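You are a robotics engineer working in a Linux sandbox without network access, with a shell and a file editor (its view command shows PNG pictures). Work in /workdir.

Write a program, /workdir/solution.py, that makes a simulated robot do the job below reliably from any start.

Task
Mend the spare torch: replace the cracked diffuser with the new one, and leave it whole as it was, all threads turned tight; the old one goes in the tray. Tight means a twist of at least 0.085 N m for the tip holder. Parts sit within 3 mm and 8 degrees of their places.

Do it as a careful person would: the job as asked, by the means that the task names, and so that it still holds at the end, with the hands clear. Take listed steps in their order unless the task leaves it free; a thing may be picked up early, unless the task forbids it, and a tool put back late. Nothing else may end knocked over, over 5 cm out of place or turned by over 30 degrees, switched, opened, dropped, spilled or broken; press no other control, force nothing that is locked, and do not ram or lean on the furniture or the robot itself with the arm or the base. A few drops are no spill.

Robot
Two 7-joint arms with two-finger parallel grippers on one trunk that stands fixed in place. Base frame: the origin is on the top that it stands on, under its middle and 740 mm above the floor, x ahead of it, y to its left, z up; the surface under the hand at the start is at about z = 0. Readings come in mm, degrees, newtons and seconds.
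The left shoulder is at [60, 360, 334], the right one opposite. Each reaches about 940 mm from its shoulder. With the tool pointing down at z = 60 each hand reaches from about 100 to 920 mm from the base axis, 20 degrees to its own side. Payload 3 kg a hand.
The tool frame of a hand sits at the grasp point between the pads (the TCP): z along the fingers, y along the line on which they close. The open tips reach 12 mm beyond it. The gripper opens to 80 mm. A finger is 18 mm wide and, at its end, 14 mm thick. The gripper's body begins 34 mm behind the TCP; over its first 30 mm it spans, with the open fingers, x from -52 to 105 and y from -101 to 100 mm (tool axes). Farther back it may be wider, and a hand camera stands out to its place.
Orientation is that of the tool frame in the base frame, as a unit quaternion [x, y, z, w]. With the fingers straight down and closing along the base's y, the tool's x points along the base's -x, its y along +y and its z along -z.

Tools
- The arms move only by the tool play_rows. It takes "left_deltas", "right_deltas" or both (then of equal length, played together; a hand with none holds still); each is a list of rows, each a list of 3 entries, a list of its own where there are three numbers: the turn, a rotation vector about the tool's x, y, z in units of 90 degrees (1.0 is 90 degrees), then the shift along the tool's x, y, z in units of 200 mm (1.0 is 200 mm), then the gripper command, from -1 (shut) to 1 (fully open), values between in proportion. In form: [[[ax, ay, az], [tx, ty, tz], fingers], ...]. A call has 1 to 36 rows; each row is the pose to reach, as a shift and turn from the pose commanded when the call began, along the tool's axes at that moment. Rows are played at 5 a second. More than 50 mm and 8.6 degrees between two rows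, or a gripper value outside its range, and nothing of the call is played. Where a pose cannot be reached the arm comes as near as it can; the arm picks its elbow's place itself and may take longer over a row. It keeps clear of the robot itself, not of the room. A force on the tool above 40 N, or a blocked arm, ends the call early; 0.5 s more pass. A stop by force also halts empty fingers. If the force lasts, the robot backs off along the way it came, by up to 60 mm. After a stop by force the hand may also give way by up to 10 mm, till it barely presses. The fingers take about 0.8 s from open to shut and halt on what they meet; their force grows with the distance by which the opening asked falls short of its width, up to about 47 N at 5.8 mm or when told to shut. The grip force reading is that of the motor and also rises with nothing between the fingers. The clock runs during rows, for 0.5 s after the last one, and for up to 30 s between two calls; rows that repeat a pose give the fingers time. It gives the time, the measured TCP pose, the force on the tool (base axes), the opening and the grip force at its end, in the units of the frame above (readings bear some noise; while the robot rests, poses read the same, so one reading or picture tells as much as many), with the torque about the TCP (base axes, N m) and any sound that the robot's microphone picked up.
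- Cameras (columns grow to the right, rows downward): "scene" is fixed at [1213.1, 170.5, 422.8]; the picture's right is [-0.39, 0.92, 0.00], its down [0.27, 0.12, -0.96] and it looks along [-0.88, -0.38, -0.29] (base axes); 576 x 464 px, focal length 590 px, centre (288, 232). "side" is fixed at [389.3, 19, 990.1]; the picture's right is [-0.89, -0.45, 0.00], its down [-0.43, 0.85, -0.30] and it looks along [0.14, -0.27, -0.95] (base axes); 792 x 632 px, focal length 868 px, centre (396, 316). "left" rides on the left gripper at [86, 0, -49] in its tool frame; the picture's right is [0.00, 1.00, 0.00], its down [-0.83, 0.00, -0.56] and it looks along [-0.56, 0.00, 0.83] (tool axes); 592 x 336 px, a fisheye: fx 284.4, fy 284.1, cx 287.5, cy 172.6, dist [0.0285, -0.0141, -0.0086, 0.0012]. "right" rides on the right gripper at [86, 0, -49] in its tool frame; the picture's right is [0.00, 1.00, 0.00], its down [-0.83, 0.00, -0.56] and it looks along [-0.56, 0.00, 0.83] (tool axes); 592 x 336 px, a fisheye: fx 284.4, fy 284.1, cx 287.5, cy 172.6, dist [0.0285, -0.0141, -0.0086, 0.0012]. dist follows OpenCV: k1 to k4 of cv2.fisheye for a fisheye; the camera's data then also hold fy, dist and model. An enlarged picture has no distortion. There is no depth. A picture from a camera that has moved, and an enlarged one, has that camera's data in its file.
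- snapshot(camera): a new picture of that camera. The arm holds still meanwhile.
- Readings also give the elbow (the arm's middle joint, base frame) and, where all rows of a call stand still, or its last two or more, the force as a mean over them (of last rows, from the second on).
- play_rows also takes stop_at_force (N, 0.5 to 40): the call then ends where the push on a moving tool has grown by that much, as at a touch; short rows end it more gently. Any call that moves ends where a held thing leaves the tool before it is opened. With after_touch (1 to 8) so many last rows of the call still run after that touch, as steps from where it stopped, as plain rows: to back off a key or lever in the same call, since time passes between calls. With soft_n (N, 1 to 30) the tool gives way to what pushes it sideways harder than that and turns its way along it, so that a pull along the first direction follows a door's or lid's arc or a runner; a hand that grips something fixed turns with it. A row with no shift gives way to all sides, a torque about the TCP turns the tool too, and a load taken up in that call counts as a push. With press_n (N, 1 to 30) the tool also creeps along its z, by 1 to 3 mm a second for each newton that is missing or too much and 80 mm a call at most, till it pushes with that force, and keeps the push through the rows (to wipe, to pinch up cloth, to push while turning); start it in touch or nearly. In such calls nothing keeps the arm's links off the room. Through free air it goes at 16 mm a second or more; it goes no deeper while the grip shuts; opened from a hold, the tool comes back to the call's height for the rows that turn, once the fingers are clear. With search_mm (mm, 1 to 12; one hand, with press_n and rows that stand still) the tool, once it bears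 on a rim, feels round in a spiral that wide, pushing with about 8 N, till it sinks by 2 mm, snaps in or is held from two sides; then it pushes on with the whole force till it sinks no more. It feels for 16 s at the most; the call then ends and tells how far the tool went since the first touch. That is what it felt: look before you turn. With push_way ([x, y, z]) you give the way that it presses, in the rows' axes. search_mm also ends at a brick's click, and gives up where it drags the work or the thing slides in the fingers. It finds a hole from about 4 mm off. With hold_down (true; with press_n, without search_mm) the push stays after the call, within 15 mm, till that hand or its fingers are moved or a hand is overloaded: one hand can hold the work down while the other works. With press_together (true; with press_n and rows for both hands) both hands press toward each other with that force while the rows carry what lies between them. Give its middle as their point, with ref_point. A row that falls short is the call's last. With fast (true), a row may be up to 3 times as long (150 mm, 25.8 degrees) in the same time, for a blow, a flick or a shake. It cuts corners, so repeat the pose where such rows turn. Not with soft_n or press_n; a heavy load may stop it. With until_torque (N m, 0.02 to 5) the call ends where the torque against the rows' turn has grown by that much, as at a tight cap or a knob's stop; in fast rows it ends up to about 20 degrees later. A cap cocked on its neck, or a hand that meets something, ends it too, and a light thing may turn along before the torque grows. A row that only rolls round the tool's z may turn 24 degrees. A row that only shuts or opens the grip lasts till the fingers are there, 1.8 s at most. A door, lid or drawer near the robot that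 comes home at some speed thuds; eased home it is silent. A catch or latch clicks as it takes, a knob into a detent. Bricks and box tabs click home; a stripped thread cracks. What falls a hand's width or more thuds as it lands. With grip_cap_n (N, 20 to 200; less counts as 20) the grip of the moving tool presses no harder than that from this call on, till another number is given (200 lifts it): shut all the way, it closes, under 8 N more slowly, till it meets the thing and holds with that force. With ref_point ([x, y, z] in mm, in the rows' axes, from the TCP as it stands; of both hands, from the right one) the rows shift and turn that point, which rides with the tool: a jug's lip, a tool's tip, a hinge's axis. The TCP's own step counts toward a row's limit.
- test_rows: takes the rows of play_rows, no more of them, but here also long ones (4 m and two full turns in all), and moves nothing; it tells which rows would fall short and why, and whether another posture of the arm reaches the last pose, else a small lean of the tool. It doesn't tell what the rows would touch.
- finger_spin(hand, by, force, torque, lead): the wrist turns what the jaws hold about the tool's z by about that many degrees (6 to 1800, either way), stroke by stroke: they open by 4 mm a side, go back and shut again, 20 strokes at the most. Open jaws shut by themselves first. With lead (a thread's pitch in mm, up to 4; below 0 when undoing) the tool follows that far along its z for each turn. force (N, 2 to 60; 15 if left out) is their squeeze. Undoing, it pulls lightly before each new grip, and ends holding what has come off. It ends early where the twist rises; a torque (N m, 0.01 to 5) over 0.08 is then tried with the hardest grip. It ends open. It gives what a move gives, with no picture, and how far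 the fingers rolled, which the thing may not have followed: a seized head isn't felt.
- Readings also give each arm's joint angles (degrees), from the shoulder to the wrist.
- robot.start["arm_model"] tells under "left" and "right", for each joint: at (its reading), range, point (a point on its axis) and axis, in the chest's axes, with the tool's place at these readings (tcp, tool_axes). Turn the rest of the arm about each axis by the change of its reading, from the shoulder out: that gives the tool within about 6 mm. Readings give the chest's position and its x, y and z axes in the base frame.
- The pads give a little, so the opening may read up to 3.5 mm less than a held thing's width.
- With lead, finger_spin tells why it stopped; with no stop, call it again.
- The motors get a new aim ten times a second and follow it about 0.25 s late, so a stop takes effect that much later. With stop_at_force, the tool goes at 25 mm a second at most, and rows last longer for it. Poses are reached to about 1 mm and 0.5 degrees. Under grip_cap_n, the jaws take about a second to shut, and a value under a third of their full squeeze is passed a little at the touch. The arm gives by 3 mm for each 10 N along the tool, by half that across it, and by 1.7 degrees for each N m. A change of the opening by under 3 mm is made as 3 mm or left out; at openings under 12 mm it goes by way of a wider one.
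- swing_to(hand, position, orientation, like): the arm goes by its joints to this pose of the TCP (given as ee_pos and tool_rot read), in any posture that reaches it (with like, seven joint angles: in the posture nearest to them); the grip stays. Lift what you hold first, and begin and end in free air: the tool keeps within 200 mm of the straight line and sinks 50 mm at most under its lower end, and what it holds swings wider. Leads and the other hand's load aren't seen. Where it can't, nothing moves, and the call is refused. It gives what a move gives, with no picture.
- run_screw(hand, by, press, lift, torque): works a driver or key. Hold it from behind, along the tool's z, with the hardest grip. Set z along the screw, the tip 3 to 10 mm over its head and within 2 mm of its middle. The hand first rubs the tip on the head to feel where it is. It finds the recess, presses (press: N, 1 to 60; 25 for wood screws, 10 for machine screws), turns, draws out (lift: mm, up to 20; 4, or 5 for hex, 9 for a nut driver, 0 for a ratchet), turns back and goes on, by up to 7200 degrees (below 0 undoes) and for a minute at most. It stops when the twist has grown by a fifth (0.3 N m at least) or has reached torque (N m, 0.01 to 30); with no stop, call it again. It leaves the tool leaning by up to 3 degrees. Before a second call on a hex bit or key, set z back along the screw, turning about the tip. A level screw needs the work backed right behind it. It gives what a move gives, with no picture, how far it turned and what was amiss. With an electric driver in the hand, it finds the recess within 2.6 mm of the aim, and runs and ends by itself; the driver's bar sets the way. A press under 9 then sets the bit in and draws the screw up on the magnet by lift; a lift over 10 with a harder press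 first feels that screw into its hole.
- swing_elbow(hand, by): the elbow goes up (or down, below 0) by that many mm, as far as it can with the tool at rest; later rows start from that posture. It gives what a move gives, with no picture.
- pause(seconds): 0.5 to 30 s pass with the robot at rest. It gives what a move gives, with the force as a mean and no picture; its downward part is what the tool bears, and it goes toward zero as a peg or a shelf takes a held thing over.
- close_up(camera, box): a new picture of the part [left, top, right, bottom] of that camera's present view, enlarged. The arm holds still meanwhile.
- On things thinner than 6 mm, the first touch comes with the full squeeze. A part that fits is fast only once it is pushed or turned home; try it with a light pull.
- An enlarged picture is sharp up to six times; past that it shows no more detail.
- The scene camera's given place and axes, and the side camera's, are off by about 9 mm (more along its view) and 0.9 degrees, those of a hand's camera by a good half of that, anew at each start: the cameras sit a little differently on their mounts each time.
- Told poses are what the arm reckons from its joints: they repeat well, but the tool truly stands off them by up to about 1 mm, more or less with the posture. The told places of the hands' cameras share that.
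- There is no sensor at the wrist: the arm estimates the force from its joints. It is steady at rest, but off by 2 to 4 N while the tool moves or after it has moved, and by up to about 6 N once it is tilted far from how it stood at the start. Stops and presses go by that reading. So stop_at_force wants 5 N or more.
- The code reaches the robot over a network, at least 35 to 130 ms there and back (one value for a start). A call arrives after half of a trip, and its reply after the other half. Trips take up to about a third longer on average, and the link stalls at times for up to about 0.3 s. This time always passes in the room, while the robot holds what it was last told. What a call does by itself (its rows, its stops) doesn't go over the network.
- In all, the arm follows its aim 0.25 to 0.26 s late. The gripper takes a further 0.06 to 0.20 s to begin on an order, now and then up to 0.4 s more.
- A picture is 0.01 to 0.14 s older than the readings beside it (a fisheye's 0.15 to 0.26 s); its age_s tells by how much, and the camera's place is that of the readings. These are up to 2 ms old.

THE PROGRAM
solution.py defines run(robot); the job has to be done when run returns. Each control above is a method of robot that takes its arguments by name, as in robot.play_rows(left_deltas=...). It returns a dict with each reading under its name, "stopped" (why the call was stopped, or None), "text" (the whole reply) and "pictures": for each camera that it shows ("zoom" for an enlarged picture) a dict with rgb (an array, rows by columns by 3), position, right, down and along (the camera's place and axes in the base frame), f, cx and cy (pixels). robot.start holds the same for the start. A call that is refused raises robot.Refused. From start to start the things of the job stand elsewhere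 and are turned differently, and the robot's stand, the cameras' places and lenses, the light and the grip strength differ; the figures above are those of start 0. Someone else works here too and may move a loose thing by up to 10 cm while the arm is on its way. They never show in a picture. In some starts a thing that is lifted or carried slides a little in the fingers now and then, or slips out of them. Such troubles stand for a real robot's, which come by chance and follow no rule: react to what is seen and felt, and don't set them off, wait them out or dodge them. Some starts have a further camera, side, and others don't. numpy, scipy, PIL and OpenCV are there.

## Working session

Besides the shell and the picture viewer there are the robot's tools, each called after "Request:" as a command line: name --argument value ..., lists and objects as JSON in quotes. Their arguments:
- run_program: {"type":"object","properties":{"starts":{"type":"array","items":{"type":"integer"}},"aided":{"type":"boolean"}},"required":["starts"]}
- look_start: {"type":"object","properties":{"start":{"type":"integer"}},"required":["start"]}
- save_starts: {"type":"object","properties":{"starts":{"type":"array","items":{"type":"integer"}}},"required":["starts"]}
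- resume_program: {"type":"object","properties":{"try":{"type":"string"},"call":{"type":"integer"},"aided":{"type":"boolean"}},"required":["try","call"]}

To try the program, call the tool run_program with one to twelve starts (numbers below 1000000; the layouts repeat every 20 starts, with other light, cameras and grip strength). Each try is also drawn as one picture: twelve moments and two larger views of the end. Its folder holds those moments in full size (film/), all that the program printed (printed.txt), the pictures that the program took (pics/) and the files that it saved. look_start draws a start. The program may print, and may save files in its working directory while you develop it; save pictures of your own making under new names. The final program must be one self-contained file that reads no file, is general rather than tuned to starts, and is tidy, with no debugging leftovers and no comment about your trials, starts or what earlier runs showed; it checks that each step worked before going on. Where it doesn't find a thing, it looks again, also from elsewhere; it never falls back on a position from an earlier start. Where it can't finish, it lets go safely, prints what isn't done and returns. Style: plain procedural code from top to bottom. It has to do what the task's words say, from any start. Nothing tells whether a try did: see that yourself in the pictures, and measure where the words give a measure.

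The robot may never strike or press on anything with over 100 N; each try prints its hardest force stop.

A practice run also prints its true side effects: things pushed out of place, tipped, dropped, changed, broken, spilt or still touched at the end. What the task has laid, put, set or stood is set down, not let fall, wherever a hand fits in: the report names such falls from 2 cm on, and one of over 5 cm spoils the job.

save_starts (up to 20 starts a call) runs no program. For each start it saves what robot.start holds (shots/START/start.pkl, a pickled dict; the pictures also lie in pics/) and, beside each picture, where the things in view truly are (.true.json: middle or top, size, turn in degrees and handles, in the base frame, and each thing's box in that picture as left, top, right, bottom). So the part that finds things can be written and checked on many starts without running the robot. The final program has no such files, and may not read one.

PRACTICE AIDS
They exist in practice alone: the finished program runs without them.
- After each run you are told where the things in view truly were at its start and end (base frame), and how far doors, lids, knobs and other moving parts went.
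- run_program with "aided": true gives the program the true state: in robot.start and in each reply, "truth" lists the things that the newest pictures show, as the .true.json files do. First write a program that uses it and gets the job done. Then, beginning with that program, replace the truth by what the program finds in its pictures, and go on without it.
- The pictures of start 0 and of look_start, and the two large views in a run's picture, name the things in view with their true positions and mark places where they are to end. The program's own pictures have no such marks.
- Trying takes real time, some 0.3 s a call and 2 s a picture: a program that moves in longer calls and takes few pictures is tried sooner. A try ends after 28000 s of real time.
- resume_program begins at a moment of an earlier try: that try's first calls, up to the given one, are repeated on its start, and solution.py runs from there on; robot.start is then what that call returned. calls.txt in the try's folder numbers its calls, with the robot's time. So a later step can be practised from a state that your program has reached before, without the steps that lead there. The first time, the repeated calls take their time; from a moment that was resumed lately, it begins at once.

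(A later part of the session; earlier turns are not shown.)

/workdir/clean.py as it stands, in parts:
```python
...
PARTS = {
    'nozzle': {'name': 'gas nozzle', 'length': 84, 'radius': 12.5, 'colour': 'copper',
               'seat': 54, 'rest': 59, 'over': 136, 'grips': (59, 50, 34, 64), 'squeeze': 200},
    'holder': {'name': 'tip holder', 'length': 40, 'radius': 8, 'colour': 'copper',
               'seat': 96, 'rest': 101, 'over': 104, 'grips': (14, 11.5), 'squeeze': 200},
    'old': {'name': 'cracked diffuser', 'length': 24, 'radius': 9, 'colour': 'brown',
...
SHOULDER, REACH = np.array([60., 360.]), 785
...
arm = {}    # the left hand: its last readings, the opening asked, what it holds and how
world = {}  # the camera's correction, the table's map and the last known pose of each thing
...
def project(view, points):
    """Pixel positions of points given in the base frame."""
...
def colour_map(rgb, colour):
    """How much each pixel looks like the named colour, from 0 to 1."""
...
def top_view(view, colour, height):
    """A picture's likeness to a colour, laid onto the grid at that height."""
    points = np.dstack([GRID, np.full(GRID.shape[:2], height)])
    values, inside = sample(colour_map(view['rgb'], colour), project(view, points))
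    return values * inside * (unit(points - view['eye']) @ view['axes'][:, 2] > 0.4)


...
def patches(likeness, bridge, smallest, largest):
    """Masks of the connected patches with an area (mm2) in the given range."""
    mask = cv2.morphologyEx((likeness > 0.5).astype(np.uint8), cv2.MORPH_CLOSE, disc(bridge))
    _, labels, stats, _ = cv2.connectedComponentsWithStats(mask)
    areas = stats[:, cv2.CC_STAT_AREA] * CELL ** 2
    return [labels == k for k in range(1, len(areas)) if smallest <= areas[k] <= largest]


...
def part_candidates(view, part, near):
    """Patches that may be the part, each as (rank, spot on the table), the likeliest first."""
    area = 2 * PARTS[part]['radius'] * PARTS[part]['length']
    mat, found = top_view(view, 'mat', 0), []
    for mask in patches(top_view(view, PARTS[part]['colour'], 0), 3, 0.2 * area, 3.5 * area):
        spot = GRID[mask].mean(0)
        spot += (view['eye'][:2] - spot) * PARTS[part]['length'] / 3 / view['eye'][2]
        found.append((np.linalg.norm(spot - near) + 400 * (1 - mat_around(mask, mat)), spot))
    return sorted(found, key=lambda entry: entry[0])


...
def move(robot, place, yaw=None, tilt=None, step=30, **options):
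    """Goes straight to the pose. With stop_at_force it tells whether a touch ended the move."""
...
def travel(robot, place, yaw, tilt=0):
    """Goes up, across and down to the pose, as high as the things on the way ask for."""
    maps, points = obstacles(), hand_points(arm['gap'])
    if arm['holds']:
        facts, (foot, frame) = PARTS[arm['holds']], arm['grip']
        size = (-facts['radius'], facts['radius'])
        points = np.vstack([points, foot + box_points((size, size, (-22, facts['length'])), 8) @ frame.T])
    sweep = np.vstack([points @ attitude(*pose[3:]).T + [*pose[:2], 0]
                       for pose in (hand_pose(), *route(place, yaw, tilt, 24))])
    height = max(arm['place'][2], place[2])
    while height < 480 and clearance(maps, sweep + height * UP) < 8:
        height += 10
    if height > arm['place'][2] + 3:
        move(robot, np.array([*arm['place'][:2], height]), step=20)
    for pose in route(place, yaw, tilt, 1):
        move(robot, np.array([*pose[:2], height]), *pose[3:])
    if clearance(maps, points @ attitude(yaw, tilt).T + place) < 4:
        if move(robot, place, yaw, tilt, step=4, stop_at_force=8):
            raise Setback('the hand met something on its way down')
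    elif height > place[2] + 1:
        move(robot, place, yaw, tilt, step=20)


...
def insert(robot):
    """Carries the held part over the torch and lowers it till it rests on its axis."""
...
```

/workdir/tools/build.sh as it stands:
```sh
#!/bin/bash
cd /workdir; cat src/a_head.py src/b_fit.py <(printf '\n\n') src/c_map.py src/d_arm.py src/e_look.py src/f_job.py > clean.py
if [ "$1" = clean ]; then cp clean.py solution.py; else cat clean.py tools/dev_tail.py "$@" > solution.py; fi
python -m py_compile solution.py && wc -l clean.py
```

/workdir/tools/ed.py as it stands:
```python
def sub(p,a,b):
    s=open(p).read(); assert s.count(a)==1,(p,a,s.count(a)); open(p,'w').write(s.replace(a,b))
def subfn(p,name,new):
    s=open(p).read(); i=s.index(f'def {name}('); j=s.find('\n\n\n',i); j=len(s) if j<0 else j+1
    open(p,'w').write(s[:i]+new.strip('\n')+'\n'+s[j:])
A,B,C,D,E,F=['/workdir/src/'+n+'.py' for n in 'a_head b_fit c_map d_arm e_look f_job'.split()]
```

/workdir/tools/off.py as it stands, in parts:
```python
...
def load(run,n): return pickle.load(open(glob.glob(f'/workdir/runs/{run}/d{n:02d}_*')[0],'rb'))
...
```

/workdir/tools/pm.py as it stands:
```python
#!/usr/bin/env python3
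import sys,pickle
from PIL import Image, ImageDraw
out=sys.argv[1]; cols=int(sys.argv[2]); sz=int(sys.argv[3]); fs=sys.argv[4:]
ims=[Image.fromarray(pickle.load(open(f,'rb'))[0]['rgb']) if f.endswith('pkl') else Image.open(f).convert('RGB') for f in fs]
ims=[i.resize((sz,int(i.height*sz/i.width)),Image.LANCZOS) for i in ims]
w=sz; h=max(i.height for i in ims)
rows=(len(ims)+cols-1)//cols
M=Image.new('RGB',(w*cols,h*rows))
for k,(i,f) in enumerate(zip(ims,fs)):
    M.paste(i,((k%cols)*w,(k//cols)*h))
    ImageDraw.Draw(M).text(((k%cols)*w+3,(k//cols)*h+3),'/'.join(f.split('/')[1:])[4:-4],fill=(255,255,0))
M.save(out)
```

View /tmp/a.png

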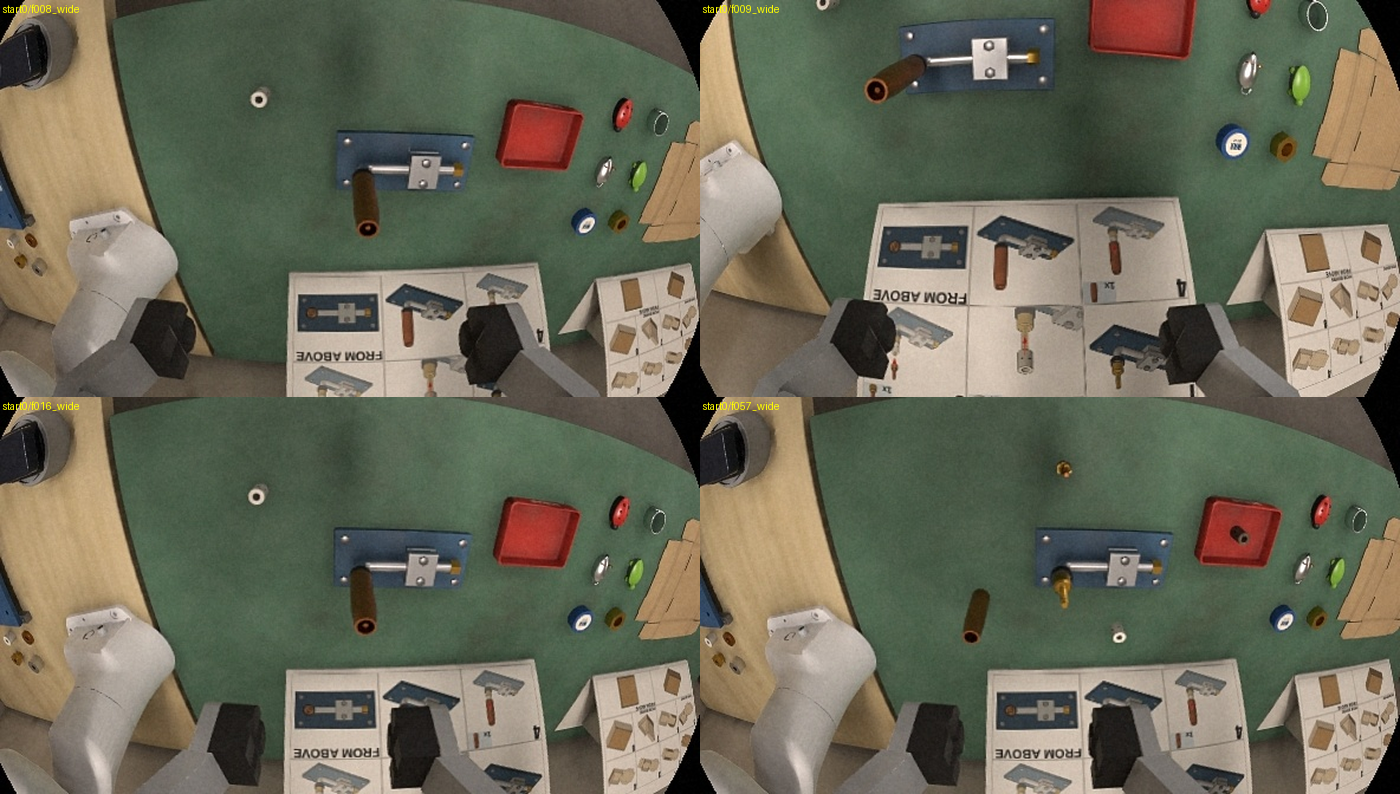

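```bash
cd /workdir; cat > /tmp/cm.py <<'E'
import sys,pickle; sys.path.insert(0,'/workdir')
import clean as S, numpy as np, cv2
ims=[]
for f in ('runs/031_start0/f008_wide.pkl','runs/031_start0/f057_wide.pkl'):
    v=pickle.load(open(f,'rb'))
    a=S.colour_map(v['rgb'],'white'); b=S.colour_map(v['rgb'],'mat')
    ims.append(np.hstack([a,b])*255)
    print([(round(r),s.round()) for r,s in S.part_candidates(v,'new',np.array([425,-190]))])
    for p in ([459,-51,0],[383,-67,0],[311,-105,24],[300,0,0]):
        u=S.project(v,np.array(p,float)).round().astype(int); print(p,v['rgb'][u[1]-2:u[1]+3,u[0]-2:u[0]+3].reshape(-1,3).mean(0))
cv2.imwrite('/tmp/a.png',np.vstack(ims))
E
python /tmp/cm.py; ls runs | wc -l; ls runs/*/f*_wide.pkl | wc -l
```

```text
[(143, array([459., -51.])), (144, array([ 308., -105.])), (313, array([ 408., -219.])), (324, array([ 407., -162.])), (390, array([ 553., -162.])), (487, array([895., -81.])), (506, array([ 917., -103.])), (539, array([ 812., -289.]))]
[459, -51, 0] [87.44 99.96 80.16]
[383, -67, 0] [65.32 74.84 59.96]
[311, -105, 24] [67.64 60.12 50.48]
[300, 0, 0] [74.04 87.4  70.4 ]
[(139, array([376., -62.])), (144, array([ 513., -304.])), (162, array([440., -91.])), (273, array([ 408., -219.])), (287, array([ 407., -162.])), (344, array([ 467., -158.])), (379, array([ 802., -188.])), (388, array([ 553., -162.])), (490, array([904., -89.])), (508, array([ 256., -494.])), (541, array([ 812., -289.]))]
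[459, -51, 0] [ 87.72 100.24  81.44]
[383, -67, 0] [67.04 76.84 60.72]
[311, -105, 24] [72.52 87.64 67.92]
[300, 0, 0] [73.12 89.04 70.8 ]
122
640[ WARN:0@0.736] global loadsave.cpp:1063 imwrite_ Unsupported depth image for selected encoder is fallbacked to CV_8U.
```

View /tmp/a.png

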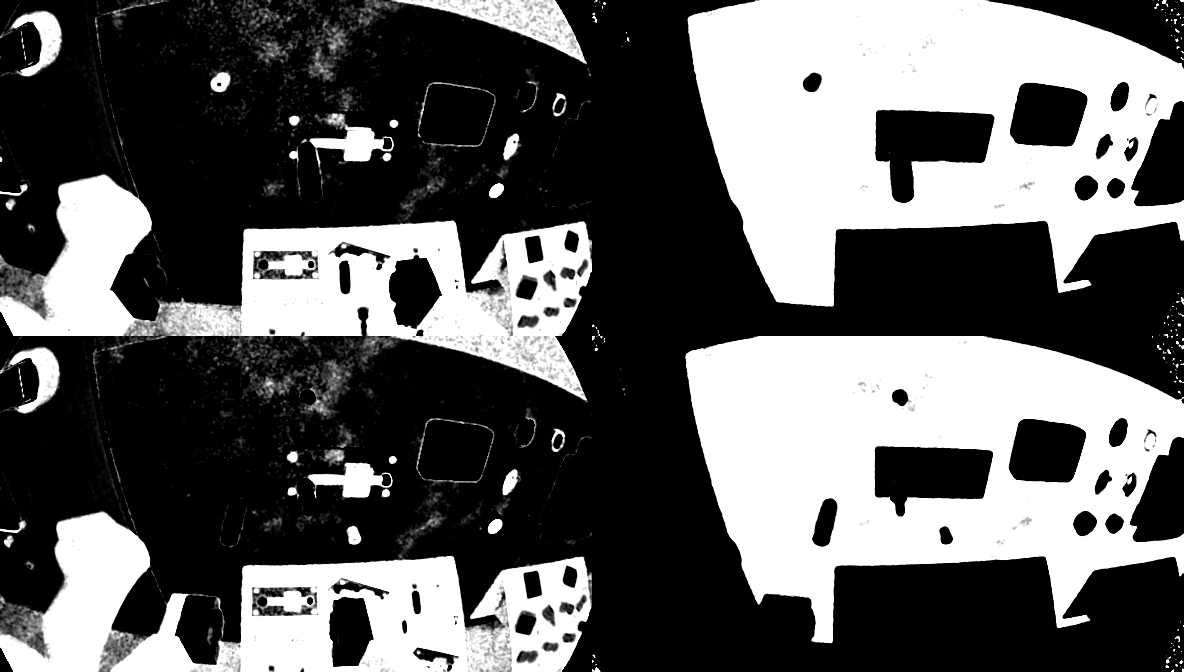

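```bash
cd /workdir; cp -r src src_bak031; cat > /tmp/e.py <<'E'
exec(open('tools/ed.py').read())
sub(C,"patches(top_view(view, PARTS[part]['colour'], 0), 3,","patches(top_view(view, PARTS[part]['colour'], 0) * (1 - mat), 3,")
sub(D,"""    height = max(arm['place'][2], place[2])
""","""    ceiling = 180 + 4 * max(REACH - np.linalg.norm(place[:2] - SHOULDER), 0)
    height = max(min(arm['place'][2], ceiling), place[2])
""")
sub(D,"    if height > arm['place'][2] + 3:\n        move(robot, np.array([*arm['place'][:2], height]), step=20)","    if abs(height - arm['place'][2]) > 3:\n        move(robot, np.array([*arm['place'][:2], height]), step=20)")
E
python /tmp/e.py; tools/build.sh tools/x_far.py
cat > /tmp/cm2.py <<'E'
import sys,pickle,glob,re,os; sys.path.insert(0,'/workdir')
import clean as S, numpy as np, cv2
seen={}
for d in sorted(glob.glob('runs/0*_start*')):
    s=int(d.split('start')[1]); fs=sorted(glob.glob(d+'/f*_wide.pkl'))
    if len(fs)<3 or not os.path.exists(d+'/world.pkl'): continue
    seen[s]=(d,fs)
for s,(d,fs) in sorted(seen.items()):
    w=pickle.load(open(d+'/world.pkl','rb'))
    v=pickle.load(open(fs[1],'rb'))
    if 'eye' not in v: continue
    r,g,b=np.moveaxis(np.log(cv2.GaussianBlur(v['rgb'].astype(np.float32),(0,0),0.8)+3),-1,0)
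    m=S.colour_map(v['rgb'],'mat')>0.3; m=cv2.morphologyEx(m.astype(np.uint8),cv2.MORPH_CLOSE,np.ones((9,9)))>0; m=cv2.erode(m.astype(np.uint8),np.ones((9,9)))>0
    c=S.part_candidates(v,'new',w['torch'])
    print(s,d[5:8],'g-r %.2f (%.2f) g-b %.2f (%.2f) g %.2f'%(np.median((g-r)[m]),np.percentile((g-r)[m],1),np.median((g-b)[m]),np.percentile((g-b)[m],1),np.median(g[m])),[(round(a),p.round().astype(int).tolist()) for a,p in c[:2]])
E
python /tmp/cm2.py
```

```text
1220 clean.py
0 031 g-r 0.21 (0.12) g-b 0.24 (0.18) g 4.55 [(144, [308, -106]), (314, [408, -219])]
1 028 g-r 0.25 (0.17) g-b 0.21 (0.17) g 4.60 [(136, [289, -89]), (309, [408, -117])]
2 029 g-r 0.20 (0.11) g-b 0.25 (0.19) g 4.49 [(81, [373, -28]), (273, [407, -63])]
3 031 g-r 0.25 (0.15) g-b 0.19 (0.13) g 4.46 [(213, [511, -235]), (299, [407, -68])]
4 017 g-r 0.29 (0.21) g-b 0.19 (0.15) g 4.43 [(320, [407, -118]), (366, [407, -62])]
5 031 g-r 0.26 (0.18) g-b 0.19 (0.16) g 4.51 [(105, [393, 11]), (323, [409, -118])]
6 028 g-r 0.26 (0.08) g-b 0.20 (0.12) g 4.53 [(173, [392, 81]), (319, [409, -117])]
7 030 g-r 0.26 (0.18) g-b 0.25 (0.20) g 4.43 [(80, [364, -142]), (298, [408, -118])]
8 024 g-r 0.26 (0.17) g-b 0.20 (0.15) g 4.62 [(73, [437, 32]), (321, [409, -68])]
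9 026 g-r 0.27 (0.18) g-b 0.22 (0.18) g 4.43 [(148, [473, 108]), (295, [457, -68])]
10 015 g-r 0.28 (0.12) g-b 0.21 (0.14) g 4.48 [(108, [421, 54]), (307, [458, -67])]
11 025 g-r 0.25 (0.17) g-b 0.20 (0.15) g 4.51 [(112, [349, 43]), (302, [408, -69])]
12 030 g-r 0.23 (0.11) g-b 0.23 (0.17) g 4.31 [(227, [466, -213]), (279, [407, -118])]
13 016 g-r 0.26 (0.17) g-b 0.18 (0.14) g 4.51 [(148, [443, 57]), (320, [409, -118])]
14 017 g-r 0.22 (0.13) g-b 0.25 (0.21) g 4.52 [(89, [337, -81]), (291, [408, -62])]
15 030 g-r 0.23 (0.15) g-b 0.26 (0.21) g 4.56 [(88, [338, -129]), (291, [409, -168])]
16 017 g-r 0.25 (0.17) g-b 0.22 (0.18) g 4.51 [(84, [371, -155]), (309, [408, -119])]
17 026 g-r 0.22 (0.12) g-b 0.23 (0.17) g 4.55 [(179, [267, -6]), (298, [409, -119])]
18 031 g-r 0.24 (0.14) g-b 0.21 (0.16) g 4.49 [(229, [589, -30]), (307, [408, -219])]
19 027 g-r 0.24 (0.16) g-b 0.23 (0.19) g 4.49 [(185, [300, -99]), (303, [459, -68])]
20 019 g-r 0.27 (0.16) g-b 0.20 (0.15) g 4.70 [(144, [307, -107]), (316, [409, -220])]
23 028 g-r 0.22 (0.12) g-b 0.23 (0.18) g 4.44 [(214, [510, -237]), (293, [407, -69])]
30 026 g-r 0.22 (0.01) g-b 0.24 (0.12) g 4.36 [(110, [422, 54]), (296, [459, -68])]
```

Request:
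run_program --starts '[5,3,18,0]' --aided true

```text
start 5: the program ran to its end; ended at 423 s after 197 calls; force stops 0; side effects: none; picture: runs/032_start5/film.png
truly, at the start (base frame, mm): diffuser middle [394.0, 12.0, 12.0], turned -121.0 degrees; tip holder middle [425.0, -90.0, 116.0], turned -180.0 degrees; gas nozzle middle [425.0, -90.0, 96.0], turned -180.0 degrees; scrap tray top [655.0, -40.0, 4.0], turned -180.0 degrees; leaflet middle [358.0, -260.0, 133.0], turned 177.0 degrees; tray middle [655.0, -40.0, 12.0], turned -180.0 degrees; ladybird middle [799.0, 7.0, 10.0], turned -100.0 degrees
truly, at the end (base frame, mm): diffuser middle [338.0, 50.0, 12.0], turned -139.0 degrees; tip holder middle [476.0, 25.0, 20.0], turned 60.0 degrees; gas nozzle middle [286.0, -86.0, 42.0], turned -180.0 degrees; cracked diffuser middle [654.0, -40.0, 16.0], turned 179.0 degrees; scrap tray top [655.0, -40.0, 4.0], turned -180.0 degrees; leaflet middle [358.0, -260.0, 133.0], turned 177.0 degrees; tray middle [655.0, -40.0, 12.0], turned -180.0 degrees
800 set at [ 652. -178.] truth [651.0, -178.0, 12.0]
on, 110 s, truth [425.0, -90.0, 84.0]
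FAILED the place for the new diffuser is out of reach

start 3: the program ran to its end; ended at 642 s after 324 calls; force stops 0; side effects: none; picture: runs/032_start3/film.png
truly, at the start (base frame, mm): diffuser middle [509.0, -228.0, 12.0], turned 17.0 degrees; tip holder middle [425.0, -40.0, 116.0], turned -180.0 degrees; gas nozzle middle [425.0, -40.0, 96.0], turned -180.0 degrees; scrap tray top [655.0, 10.0, 4.0], turned -180.0 degrees; leaflet middle [511.0, -379.0, 133.0], turned 175.0 degrees; tray middle [655.0, 10.0, 12.0], turned -180.0 degrees; ladybird middle [799.0, 57.0, 10.0], turned -100.0 degrees; mouse middle [802.0, -39.0, 11.0], turned -95.0 degrees; napkin ring middle [890.0, 62.0, 10.0], turned -180.0 degrees
truly, at the end (base frame, mm): diffuser middle [425.0, -40.0, 84.0], turned -9.0 degrees; tip holder middle [426.0, 75.0, 20.0], turned -120.0 degrees; gas nozzle middle [317.0, -41.0, 42.0], turned 135.0 degrees; cracked diffuser middle [655.0, 11.0, 16.0], turned -180.0 degrees; scrap tray top [655.0, 10.0, 4.0], turned -180.0 degrees; tray middle [655.0, 10.0, 12.0], turned -180.0 degrees; leaflet middle [511.0, -379.0, 133.0], turned 175.0 degrees
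800 set at [ 678. -148.] truth [677.0, -147.0, 12.0]
on, 107 s, truth [425.0, -40.0, 84.0]
825 set at [ 664. -202.] truth [664.0, -207.0, 12.0]
on, 109 s, truth [425.0, -40.0, 84.0]
850 set at [ 696. -204.] truth [700.0, -213.0, 12.0]
on, 120 s, truth [425.0, -40.0, 84.0]

start 18: the program ran to its end; ended at 626 s after 314 calls; force stops 0; side effects: none; picture: runs/032_start18/film.png
truly, at the start (base frame, mm): diffuser middle [585.0, -30.0, 12.0], turned 171.0 degrees; tip holder middle [425.0, -190.0, 116.0], turned -180.0 degrees; gas nozzle middle [425.0, -190.0, 96.0], turned -180.0 degrees; scrap tray top [655.0, -140.0, 4.0], turned -180.0 degrees; leaflet middle [444.0, -506.0, 133.0], turned -176.0 degrees; tray middle [655.0, -140.0, 12.0], turned -180.0 degrees; ladybird middle [799.0, -93.0, 10.0], turned -100.0 degrees; mouse middle [802.0, -189.0, 11.0], turned -95.0 degrees
truly, at the end (base frame, mm): diffuser middle [425.0, -190.0, 84.0], turned 174.0 degrees; tip holder middle [424.0, -75.0, 20.0], turned 60.0 degrees; gas nozzle middle [319.0, -191.0, 42.0], turned 135.0 degrees; cracked diffuser middle [655.0, -140.0, 16.0], turned -180.0 degrees; scrap tray top [655.0, -140.0, 4.0], turned -180.0 degrees; tray middle [655.0, -140.0, 12.0], turned -180.0 degrees; leaflet middle [444.0, -506.0, 133.0], turned -176.0 degrees
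800 set at [ 494. -312.] truth [494.0, -311.0, 12.0]
on, 110 s, truth [426.0, -189.0, 84.0]
825 set at [ 530. -318.] truth [535.0, -320.0, 12.0]
on, 121 s, truth [426.0, -190.0, 84.0]
Setback: the arm cannot reach there.
Setback: the arm cannot reach there.
Setback: the arm cannot reach there.
850 set at [ 570. -320.] truth [570.0, -320.0, 72.0]
on, 104 s, truth [425.0, -190.0, 84.0]

start 0: the program ran to its end; ended at 653 s after 328 calls; force stops 0; side effects: none; picture: runs/032_start0/film.png
truly, at the start (base frame, mm): diffuser middle [311.0, -105.0, 12.0], turned 180.0 degrees; tip holder middle [425.0, -190.0, 116.0], turned -180.0 degrees; gas nozzle middle [425.0, -190.0, 96.0], turned -180.0 degrees; scrap tray top [655.0, -140.0, 4.0], turned -180.0 degrees; leaflet middle [535.0, -474.0, 133.0], turned -178.0 degrees; tray middle [655.0, -140.0, 12.0], turned -180.0 degrees
truly, at the end (base frame, mm): diffuser middle [425.0, -190.0, 84.0], turned 145.0 degrees; tip holder middle [426.0, -76.0, 20.0], turned 119.0 degrees; gas nozzle middle [324.0, -251.0, 42.0], turned -179.0 degrees; cracked diffuser middle [655.0, -139.0, 16.0], turned 180.0 degrees; scrap tray top [655.0, -140.0, 4.0], turned 180.0 degrees; leaflet middle [535.0, -474.0, 133.0], turned -178.0 degrees; tray middle [655.0, -140.0, 12.0], turned 180.0 degrees
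800 set at [ 512. -300.] truth [512.0, -300.0, 12.0]
on, 111 s, truth [425.0, -189.0, 84.0]
825 set at [ 544. -308.] truth [548.0, -310.0, 12.0]
on, 126 s, truth [424.0, -190.0, 84.0]
850 set at [ 598. -298.] truth [609.0, -303.0, 12.0]
on, 118 s, truth [425.0, -190.0, 84.0]
```

```bash
cd /workdir; ls runs/017_start4/*wide.jpg; python tools/pm.py /tmp/a.png 2 700 $(ls runs/017_start4/*wide.jpg | head -4); grep -n "locate new" runs/017_start4/log.txt
```

```text
runs/017_start4/f001_wide.jpg
runs/017_start4/f008_wide.jpg
runs/017_start4/f009_wide.jpg
runs/017_start4/f022_wide.jpg
29:< locate new [ 433.7  -167.02    0.  ] [0. 0. 1.]
135:< locate new [ 433.99 -167.21    0.  ] [0. 0. 1.]
170:< locate new [424.78 -89.75  71.87] [0. 0. 1.]
```

View /tmp/a.png

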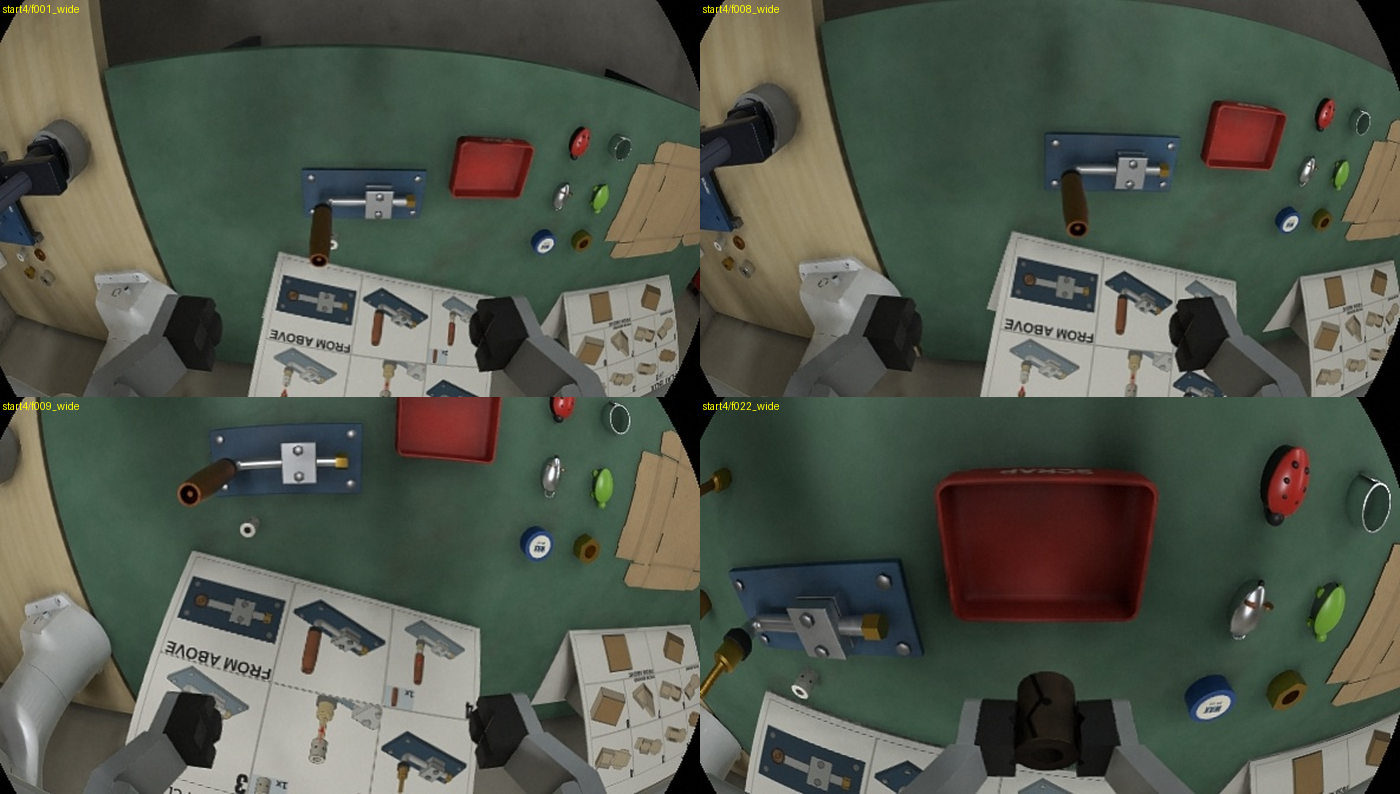

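```bash
cd /workdir; grep -n -B6 -A3 "out of reach, approached as far as the arm can: row [0-9]* (" runs/032_start18/log.txt | cut -c1-330 | head -50; tail -25 runs/032_start5/log.txt | cut -c1-250
```

```text
326-  #259 play_rows t=537.5 p=[568.0, -317.9, 153.8] yaw=-44.7 z=[ 10.85 -10.35] F=[0.7, -1.4, -1.0] Tz=0.1 o=17.2 g=27.0 q=[59, 65, -12, 46, 9, 54, 6]   
327-  #260 play_rows t=539.6 p=[568.0, -318.1, 50.2] yaw=-45.2 z=[ 10.11 -10.6 ] F=[1.0, -0.6, 0.0] Tz=0.16 o=17.2 g=26.6 q=[57, 80, -10, 35, 9, 51, 7]   
328-> look_in_hand [] t=539.6 call=260
329-   fit075 new (0, 1.5, 13.200000000000001, 0, 0, 0) -> [ 571.72 -322.47   29.97] ax [-10.16  10.97] spin 14.9 match 0.59 (0.3s)
330-   fit076 new (4.5, 0, 13.200000000000001, 0, 32, 0) -> [ 571.75 -322.5    29.93] ax [-10.03  10.85] spin 14.9 match 0.60 (0.7s)
331-< in hand [-0.34 -0.23 21.02] lean 0.3 moved 0.2
332:  #263 play_rows t=545.3 p=[566.8, -316.0, 24.8] yaw=-45.2 z=[ 10.55 -10.43] F=[0.8, -1.0, 0.8] Tz=0.01 o=17.2 g=26.2 q=[55, 86, -4, 26, 2, 53, 9] {'stop_at_force': 7}  ['left hand out of reach, approached as far as the arm can: row 14 (row 14: the arm is stretched; short by 3.0 mm and 0.0 degrees)']
333-  #264 play_rows t=549.9 p=[568.1, -318.7, 50.4] yaw=-45.2 z=[ 10.11 -10.6 ] F=[1.6, -0.6, 0.8] Tz=-0.1 o=17.2 g=27.2 q=[54, 80, -1, 34, -1, 52, 9]   
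334-> recover [] t=549.9 call=264
335-  #266 play_rows t=553.3 p=[568.5, -318.3, 80.1] yaw=-45.1 z=[ 10.64 -10.21] F=[0.3, -1.8, 0.5] Tz=0.03 o=17.2 g=25.9 q=[54, 74, -1, 41, -2, 51, 10]   
--
344-  #272 play_rows t=557.4 p=[567.4, -318.6, 80.0] yaw=-45.1 z=[ 10.17 -10.49] F=[0.5, -1.9, 0.3] Tz=0.05 o=17.2 g=26.3 q=[54, 74, -1, 41, -1, 51, 9]   
345-  #273 play_rows t=558.6 p=[568.0, -318.0, 51.2] yaw=-44.7 z=[ 10.79 -10.21] F=[0.4, -1.6, -0.4] Tz=0.01 o=17.2 g=26.3 q=[54, 79, -1, 36, -2, 50, 10]   
346-> look_in_hand [] t=558.6 call=273
347-   fit079 new (0, 1.5, 13.200000000000001, 0, 0, 0) -> [ 572.04 -321.98   30.76] ax [-10.55  10.74] spin 15.2 match 0.62 (0.3s)
348-   fit080 new (4.5, 0, 13.200000000000001, 0, 32, 0) -> [ 572.01 -321.95   30.71] ax [-10.31  10.47] spin 15.2 match 0.64 (0.8s)
349-< in hand [-0.38 -0.24 21.05] lean 0.2 moved 0.1
350:  #276 play_rows t=564.9 p=[567.0, -316.3, 22.8] yaw=-44.6 z=[ 10.49 -10.93] F=[1.2, -1.3, -0.1] Tz=0.12 o=17.2 g=26.2 q=[54, 84, -2, 31, 0, 50, 10] {'stop_at_force': 7}  ['left hand out of reach, approached as far as the arm can: row 16 (row 16: the arm is stretched; short by 3.0 mm and 0.0 degrees)']
351-  #277 play_rows t=569.3 p=[568.0, -317.8, 50.7] yaw=-44.7 z=[ 10.74 -10.31] F=[0.7, -1.1, -0.5] Tz=-0.11 o=17.2 g=26.3 q=[54, 78, -3, 37, 0, 50, 10]   
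352-> recover [] t=569.3 call=277
353-  #279 play_rows t=572.9 p=[568.2, -317.7, 80.8] yaw=-44.7 z=[ 10.08 -10.16] F=[-0.5, -1.8, -0.4] Tz=-0.29 o=17.2 g=26.6 q=[54, 74, -2, 40, 0, 52, 10]   
--
363-  #286 play_rows t=576.9 p=[568.7, -318.5, 80.4] yaw=-45.2 z=[ 10.66 -10.47] F=[-0.1, -1.8, 1.2] Tz=0.14 o=17.2 g=26.4 q=[54, 74, -2, 41, 0, 50, 9]   
364-  #287 play_rows t=578.1 p=[568.0, -317.4, 50.3] yaw=-45.1 z=[ 10.22 -10.64] F=[0.4, -1.0, 1.7] Tz=0.09 o=17.2 g=26.4 q=[54, 78, -2, 37, 0, 50, 9]   
365-> look_in_hand [] t=578.1 call=287
366-   fit083 new (0, 1.5, 13.200000000000001, 0, 0, 0) -> [ 572.09 -321.98   30.4 ] ax [-10.18  11.22] spin 14.8 match 0.63 (0.3s)
367-   fit084 new (4.5, 0, 13.200000000000001, 0, 32, 0) -> [ 572.15 -322.07   30.3 ] ax [-9.93 10.94] spin 14.8 match 0.64 (0.6s)
368-< in hand [-0.5  -0.25 21.16] lean 0.2 moved 0.2
369:  #290 play_rows t=584.0 p=[566.9, -316.2, 22.7] yaw=-45.2 z=[ 10.76 -10.51] F=[0.9, -1.8, 1.1] Tz=0.18 o=17.2 g=26.6 q=[54, 88, -2, 24, 0, 54, 9] {'stop_at_force': 7}  ['left hand out of reach, approached as far as the arm can: row 16 (row 16: the arm is stretched; short by 3.0 mm and 0.0 degrees)']
370-  #291 play_rows t=588.4 p=[568.0, -317.7, 50.8] yaw=-45.2 z=[ 10.29 -10.8 ] F=[1.1, -2.5, 0.4] Tz=-0.01 o=17.2 g=26.4 q=[54, 78, -2, 37, 0, 50, 9]   
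371-> recover [] t=588.4 call=291
372-  #293 play_rows t=592.1 p=[567.5, -318.1, 80.6] yaw=-44.8 z=[ 10.79 -10.48] F=[0.4, -0.6, 0.9] Tz=-0.11 o=17.2 g=26.9 q=[54, 73, -2, 42, -1, 50, 10]   
  #180 play_rows t=394.2 p=[426.2, -90.2, 123.5] yaw=-90.2 z=[0.   0.16] F=[-0.1, 0.1, -1.0] Tz=0.1 o=36.3 g=0.2 q=[65, 24, -14, 121, 9, 37, -45]   
  #181 play_rows t=396.5 p=[424.6, -90.1, 93.0] yaw=-90.2 z=[0.   0.16] F=[-0.2, 0.8, -0.4] Tz=0.04 o=36.3 g=0.0 q=[64, 27, -12, 121, 10, 33, -46] {'stop_at_force': 7}  
  #182 play_rows t=398.1 p=[424.8, -89.9, 92.8] yaw=-90.0 z=[0.   0.16] F=[0.0, 0.7, 0.1] Tz=0.02 o=17.2 g=26.4 q=[64, 27, -12, 121, 10, 33, -46] {'grip_cap_n': 30}  
  #183 play_rows t=401.1 p=[424.9, -89.4, 152.8] yaw=-90.0 z=[0.   0.16] F=[-1.8, 0.7, -1.4] Tz=-0.21 o=17.2 g=26.0 q=[64, 20, -14, 121, 7, 40, -44]   
> look_in_hand [] t=401.1 call=183
   fit050 new (0, 1.5, 13.200000000000001, 0, 0, 0) -> [424.6  -90.21 131.83] ax [0.58 0.08] spin 29.9 match 0.71 (0.4s)
   fit051 new (4.5, 0, 13.200000000000001, 0, 32, 0) -> [424.59 -90.22 131.73] ax [ 0.58 -0.5 ] spin 29.9 match 0.73 (0.9s)
< in hand [-0.84 -0.23 20.96] lean 0.2 moved 0.5
> set_down [] t=401.1 call=185
  test left hand would fall short: row 10 (row 10: the arm is stretched; short by 4.0 mm and 0.0 degrees; no clear posture reaches the last pose from here; it does with the tool turned by [-7.0, -28.0, 8.0] degrees about the base axes)
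  test left hand would fall short: row 10 (row 10: the arm is stretched; short by 13.0 mm and 2.0 degrees; no clear posture reaches the last pose from here; it does with the tool turned by [-14.0, -24.0, 13.0] degrees about the base axes)
> set_down [] t=401.1 call=187
  #188 play_rows t=406.2 p=[338.1, 50.3, 152.4] yaw=-90.0 z=[-0.16 -0.32] F=[0.3, 0.4, -1.5] Tz=0.16 o=17.2 g=25.8 q=[63, -3, -15, 153, -1, 29, -42]   
  #189 play_rows t=408.2 p=[337.8, 50.9, 48.9] yaw=-90.2 z=[ 0.16 -0.  ] F=[-0.4, 0.3, -0.3] Tz=0.09 o=17.2 g=27.0 q=[62, 17, -11, 152, 14, 12, -52]   
> look_in_hand [] t=408.2 call=189
   fit052 new (0, 1.5, 13.200000000000001, 0, 0, 0) -> [337.7   49.88  27.85] ax [0.22 0.15] spin 29.8 match 0.67 (0.3s)
   fit053 new (4.5, 0, 13.200000000000001, 0, 32, 0) -> [337.68  49.72  27.57] ax [ 0.15 -0.52] spin 29.8 match 0.68 (0.6s)
< in hand [-1.02 -0.16 21.15] lean 0.2 moved 0.3
  #192 play_rows t=414.2 p=[338.1, 50.6, 20.6] yaw=-90.2 z=[0.08 0.08] F=[-0.8, 0.0, -1.4] Tz=0.15 o=17.2 g=25.3 q=[58, 22, -7, 150, 16, 8, -54] {'stop_at_force': 7} stopped in row 17 (left hand): the force on the tool changed by as much as was asked
> release [] t=414.2 call=192
  #193 play_rows t=415.0 p=[338.0, 50.8, 22.1] yaw=-90.2 z=[0.08 0.08] F=[-0.5, 0.4, -1.3] Tz=0.02 o=17.2 g=26.0 q=[58, 22, -7, 150, 16, 9, -54]   
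  #194 play_rows t=416.3 p=[338.0, 50.8, 22.1] yaw=-90.2 z=[0.08 0.08] F=[-0.5, 0.5, -1.1] Tz=0.01 o=33.0 g=0.1 q=[58, 22, -7, 150, 16, 9, -54]   
  #195 play_rows t=417.9 p=[338.0, 50.7, 48.1] yaw=-90.2 z=[ 0.16 -0.  ] F=[-0.9, 1.2, -1.1] Tz=0.0 o=33.0 g=0.0 q=[61, 17, -10, 152, 13, 12, -52]   
  #196 play_rows t=419.1 p=[338.1, 50.7, 48.1] yaw=-90.1 z=[-0.32 -0.16] F=[-1.0, -0.2, -1.4] Tz=-0.1 o=49.2 g=0.1 q=[60, 17, -9, 151, 14, 12, -53]   
  #197 play_rows t=423.2 p=[337.7, 50.0, 300.4] yaw=-90.1 z=[ 0.16 -0.  ] F=[-0.2, 0.8, -1.3] Tz=-0.08 o=49.2 g=0.1 q=[64, -21, -15, 145, -7, 55, -37]   
```

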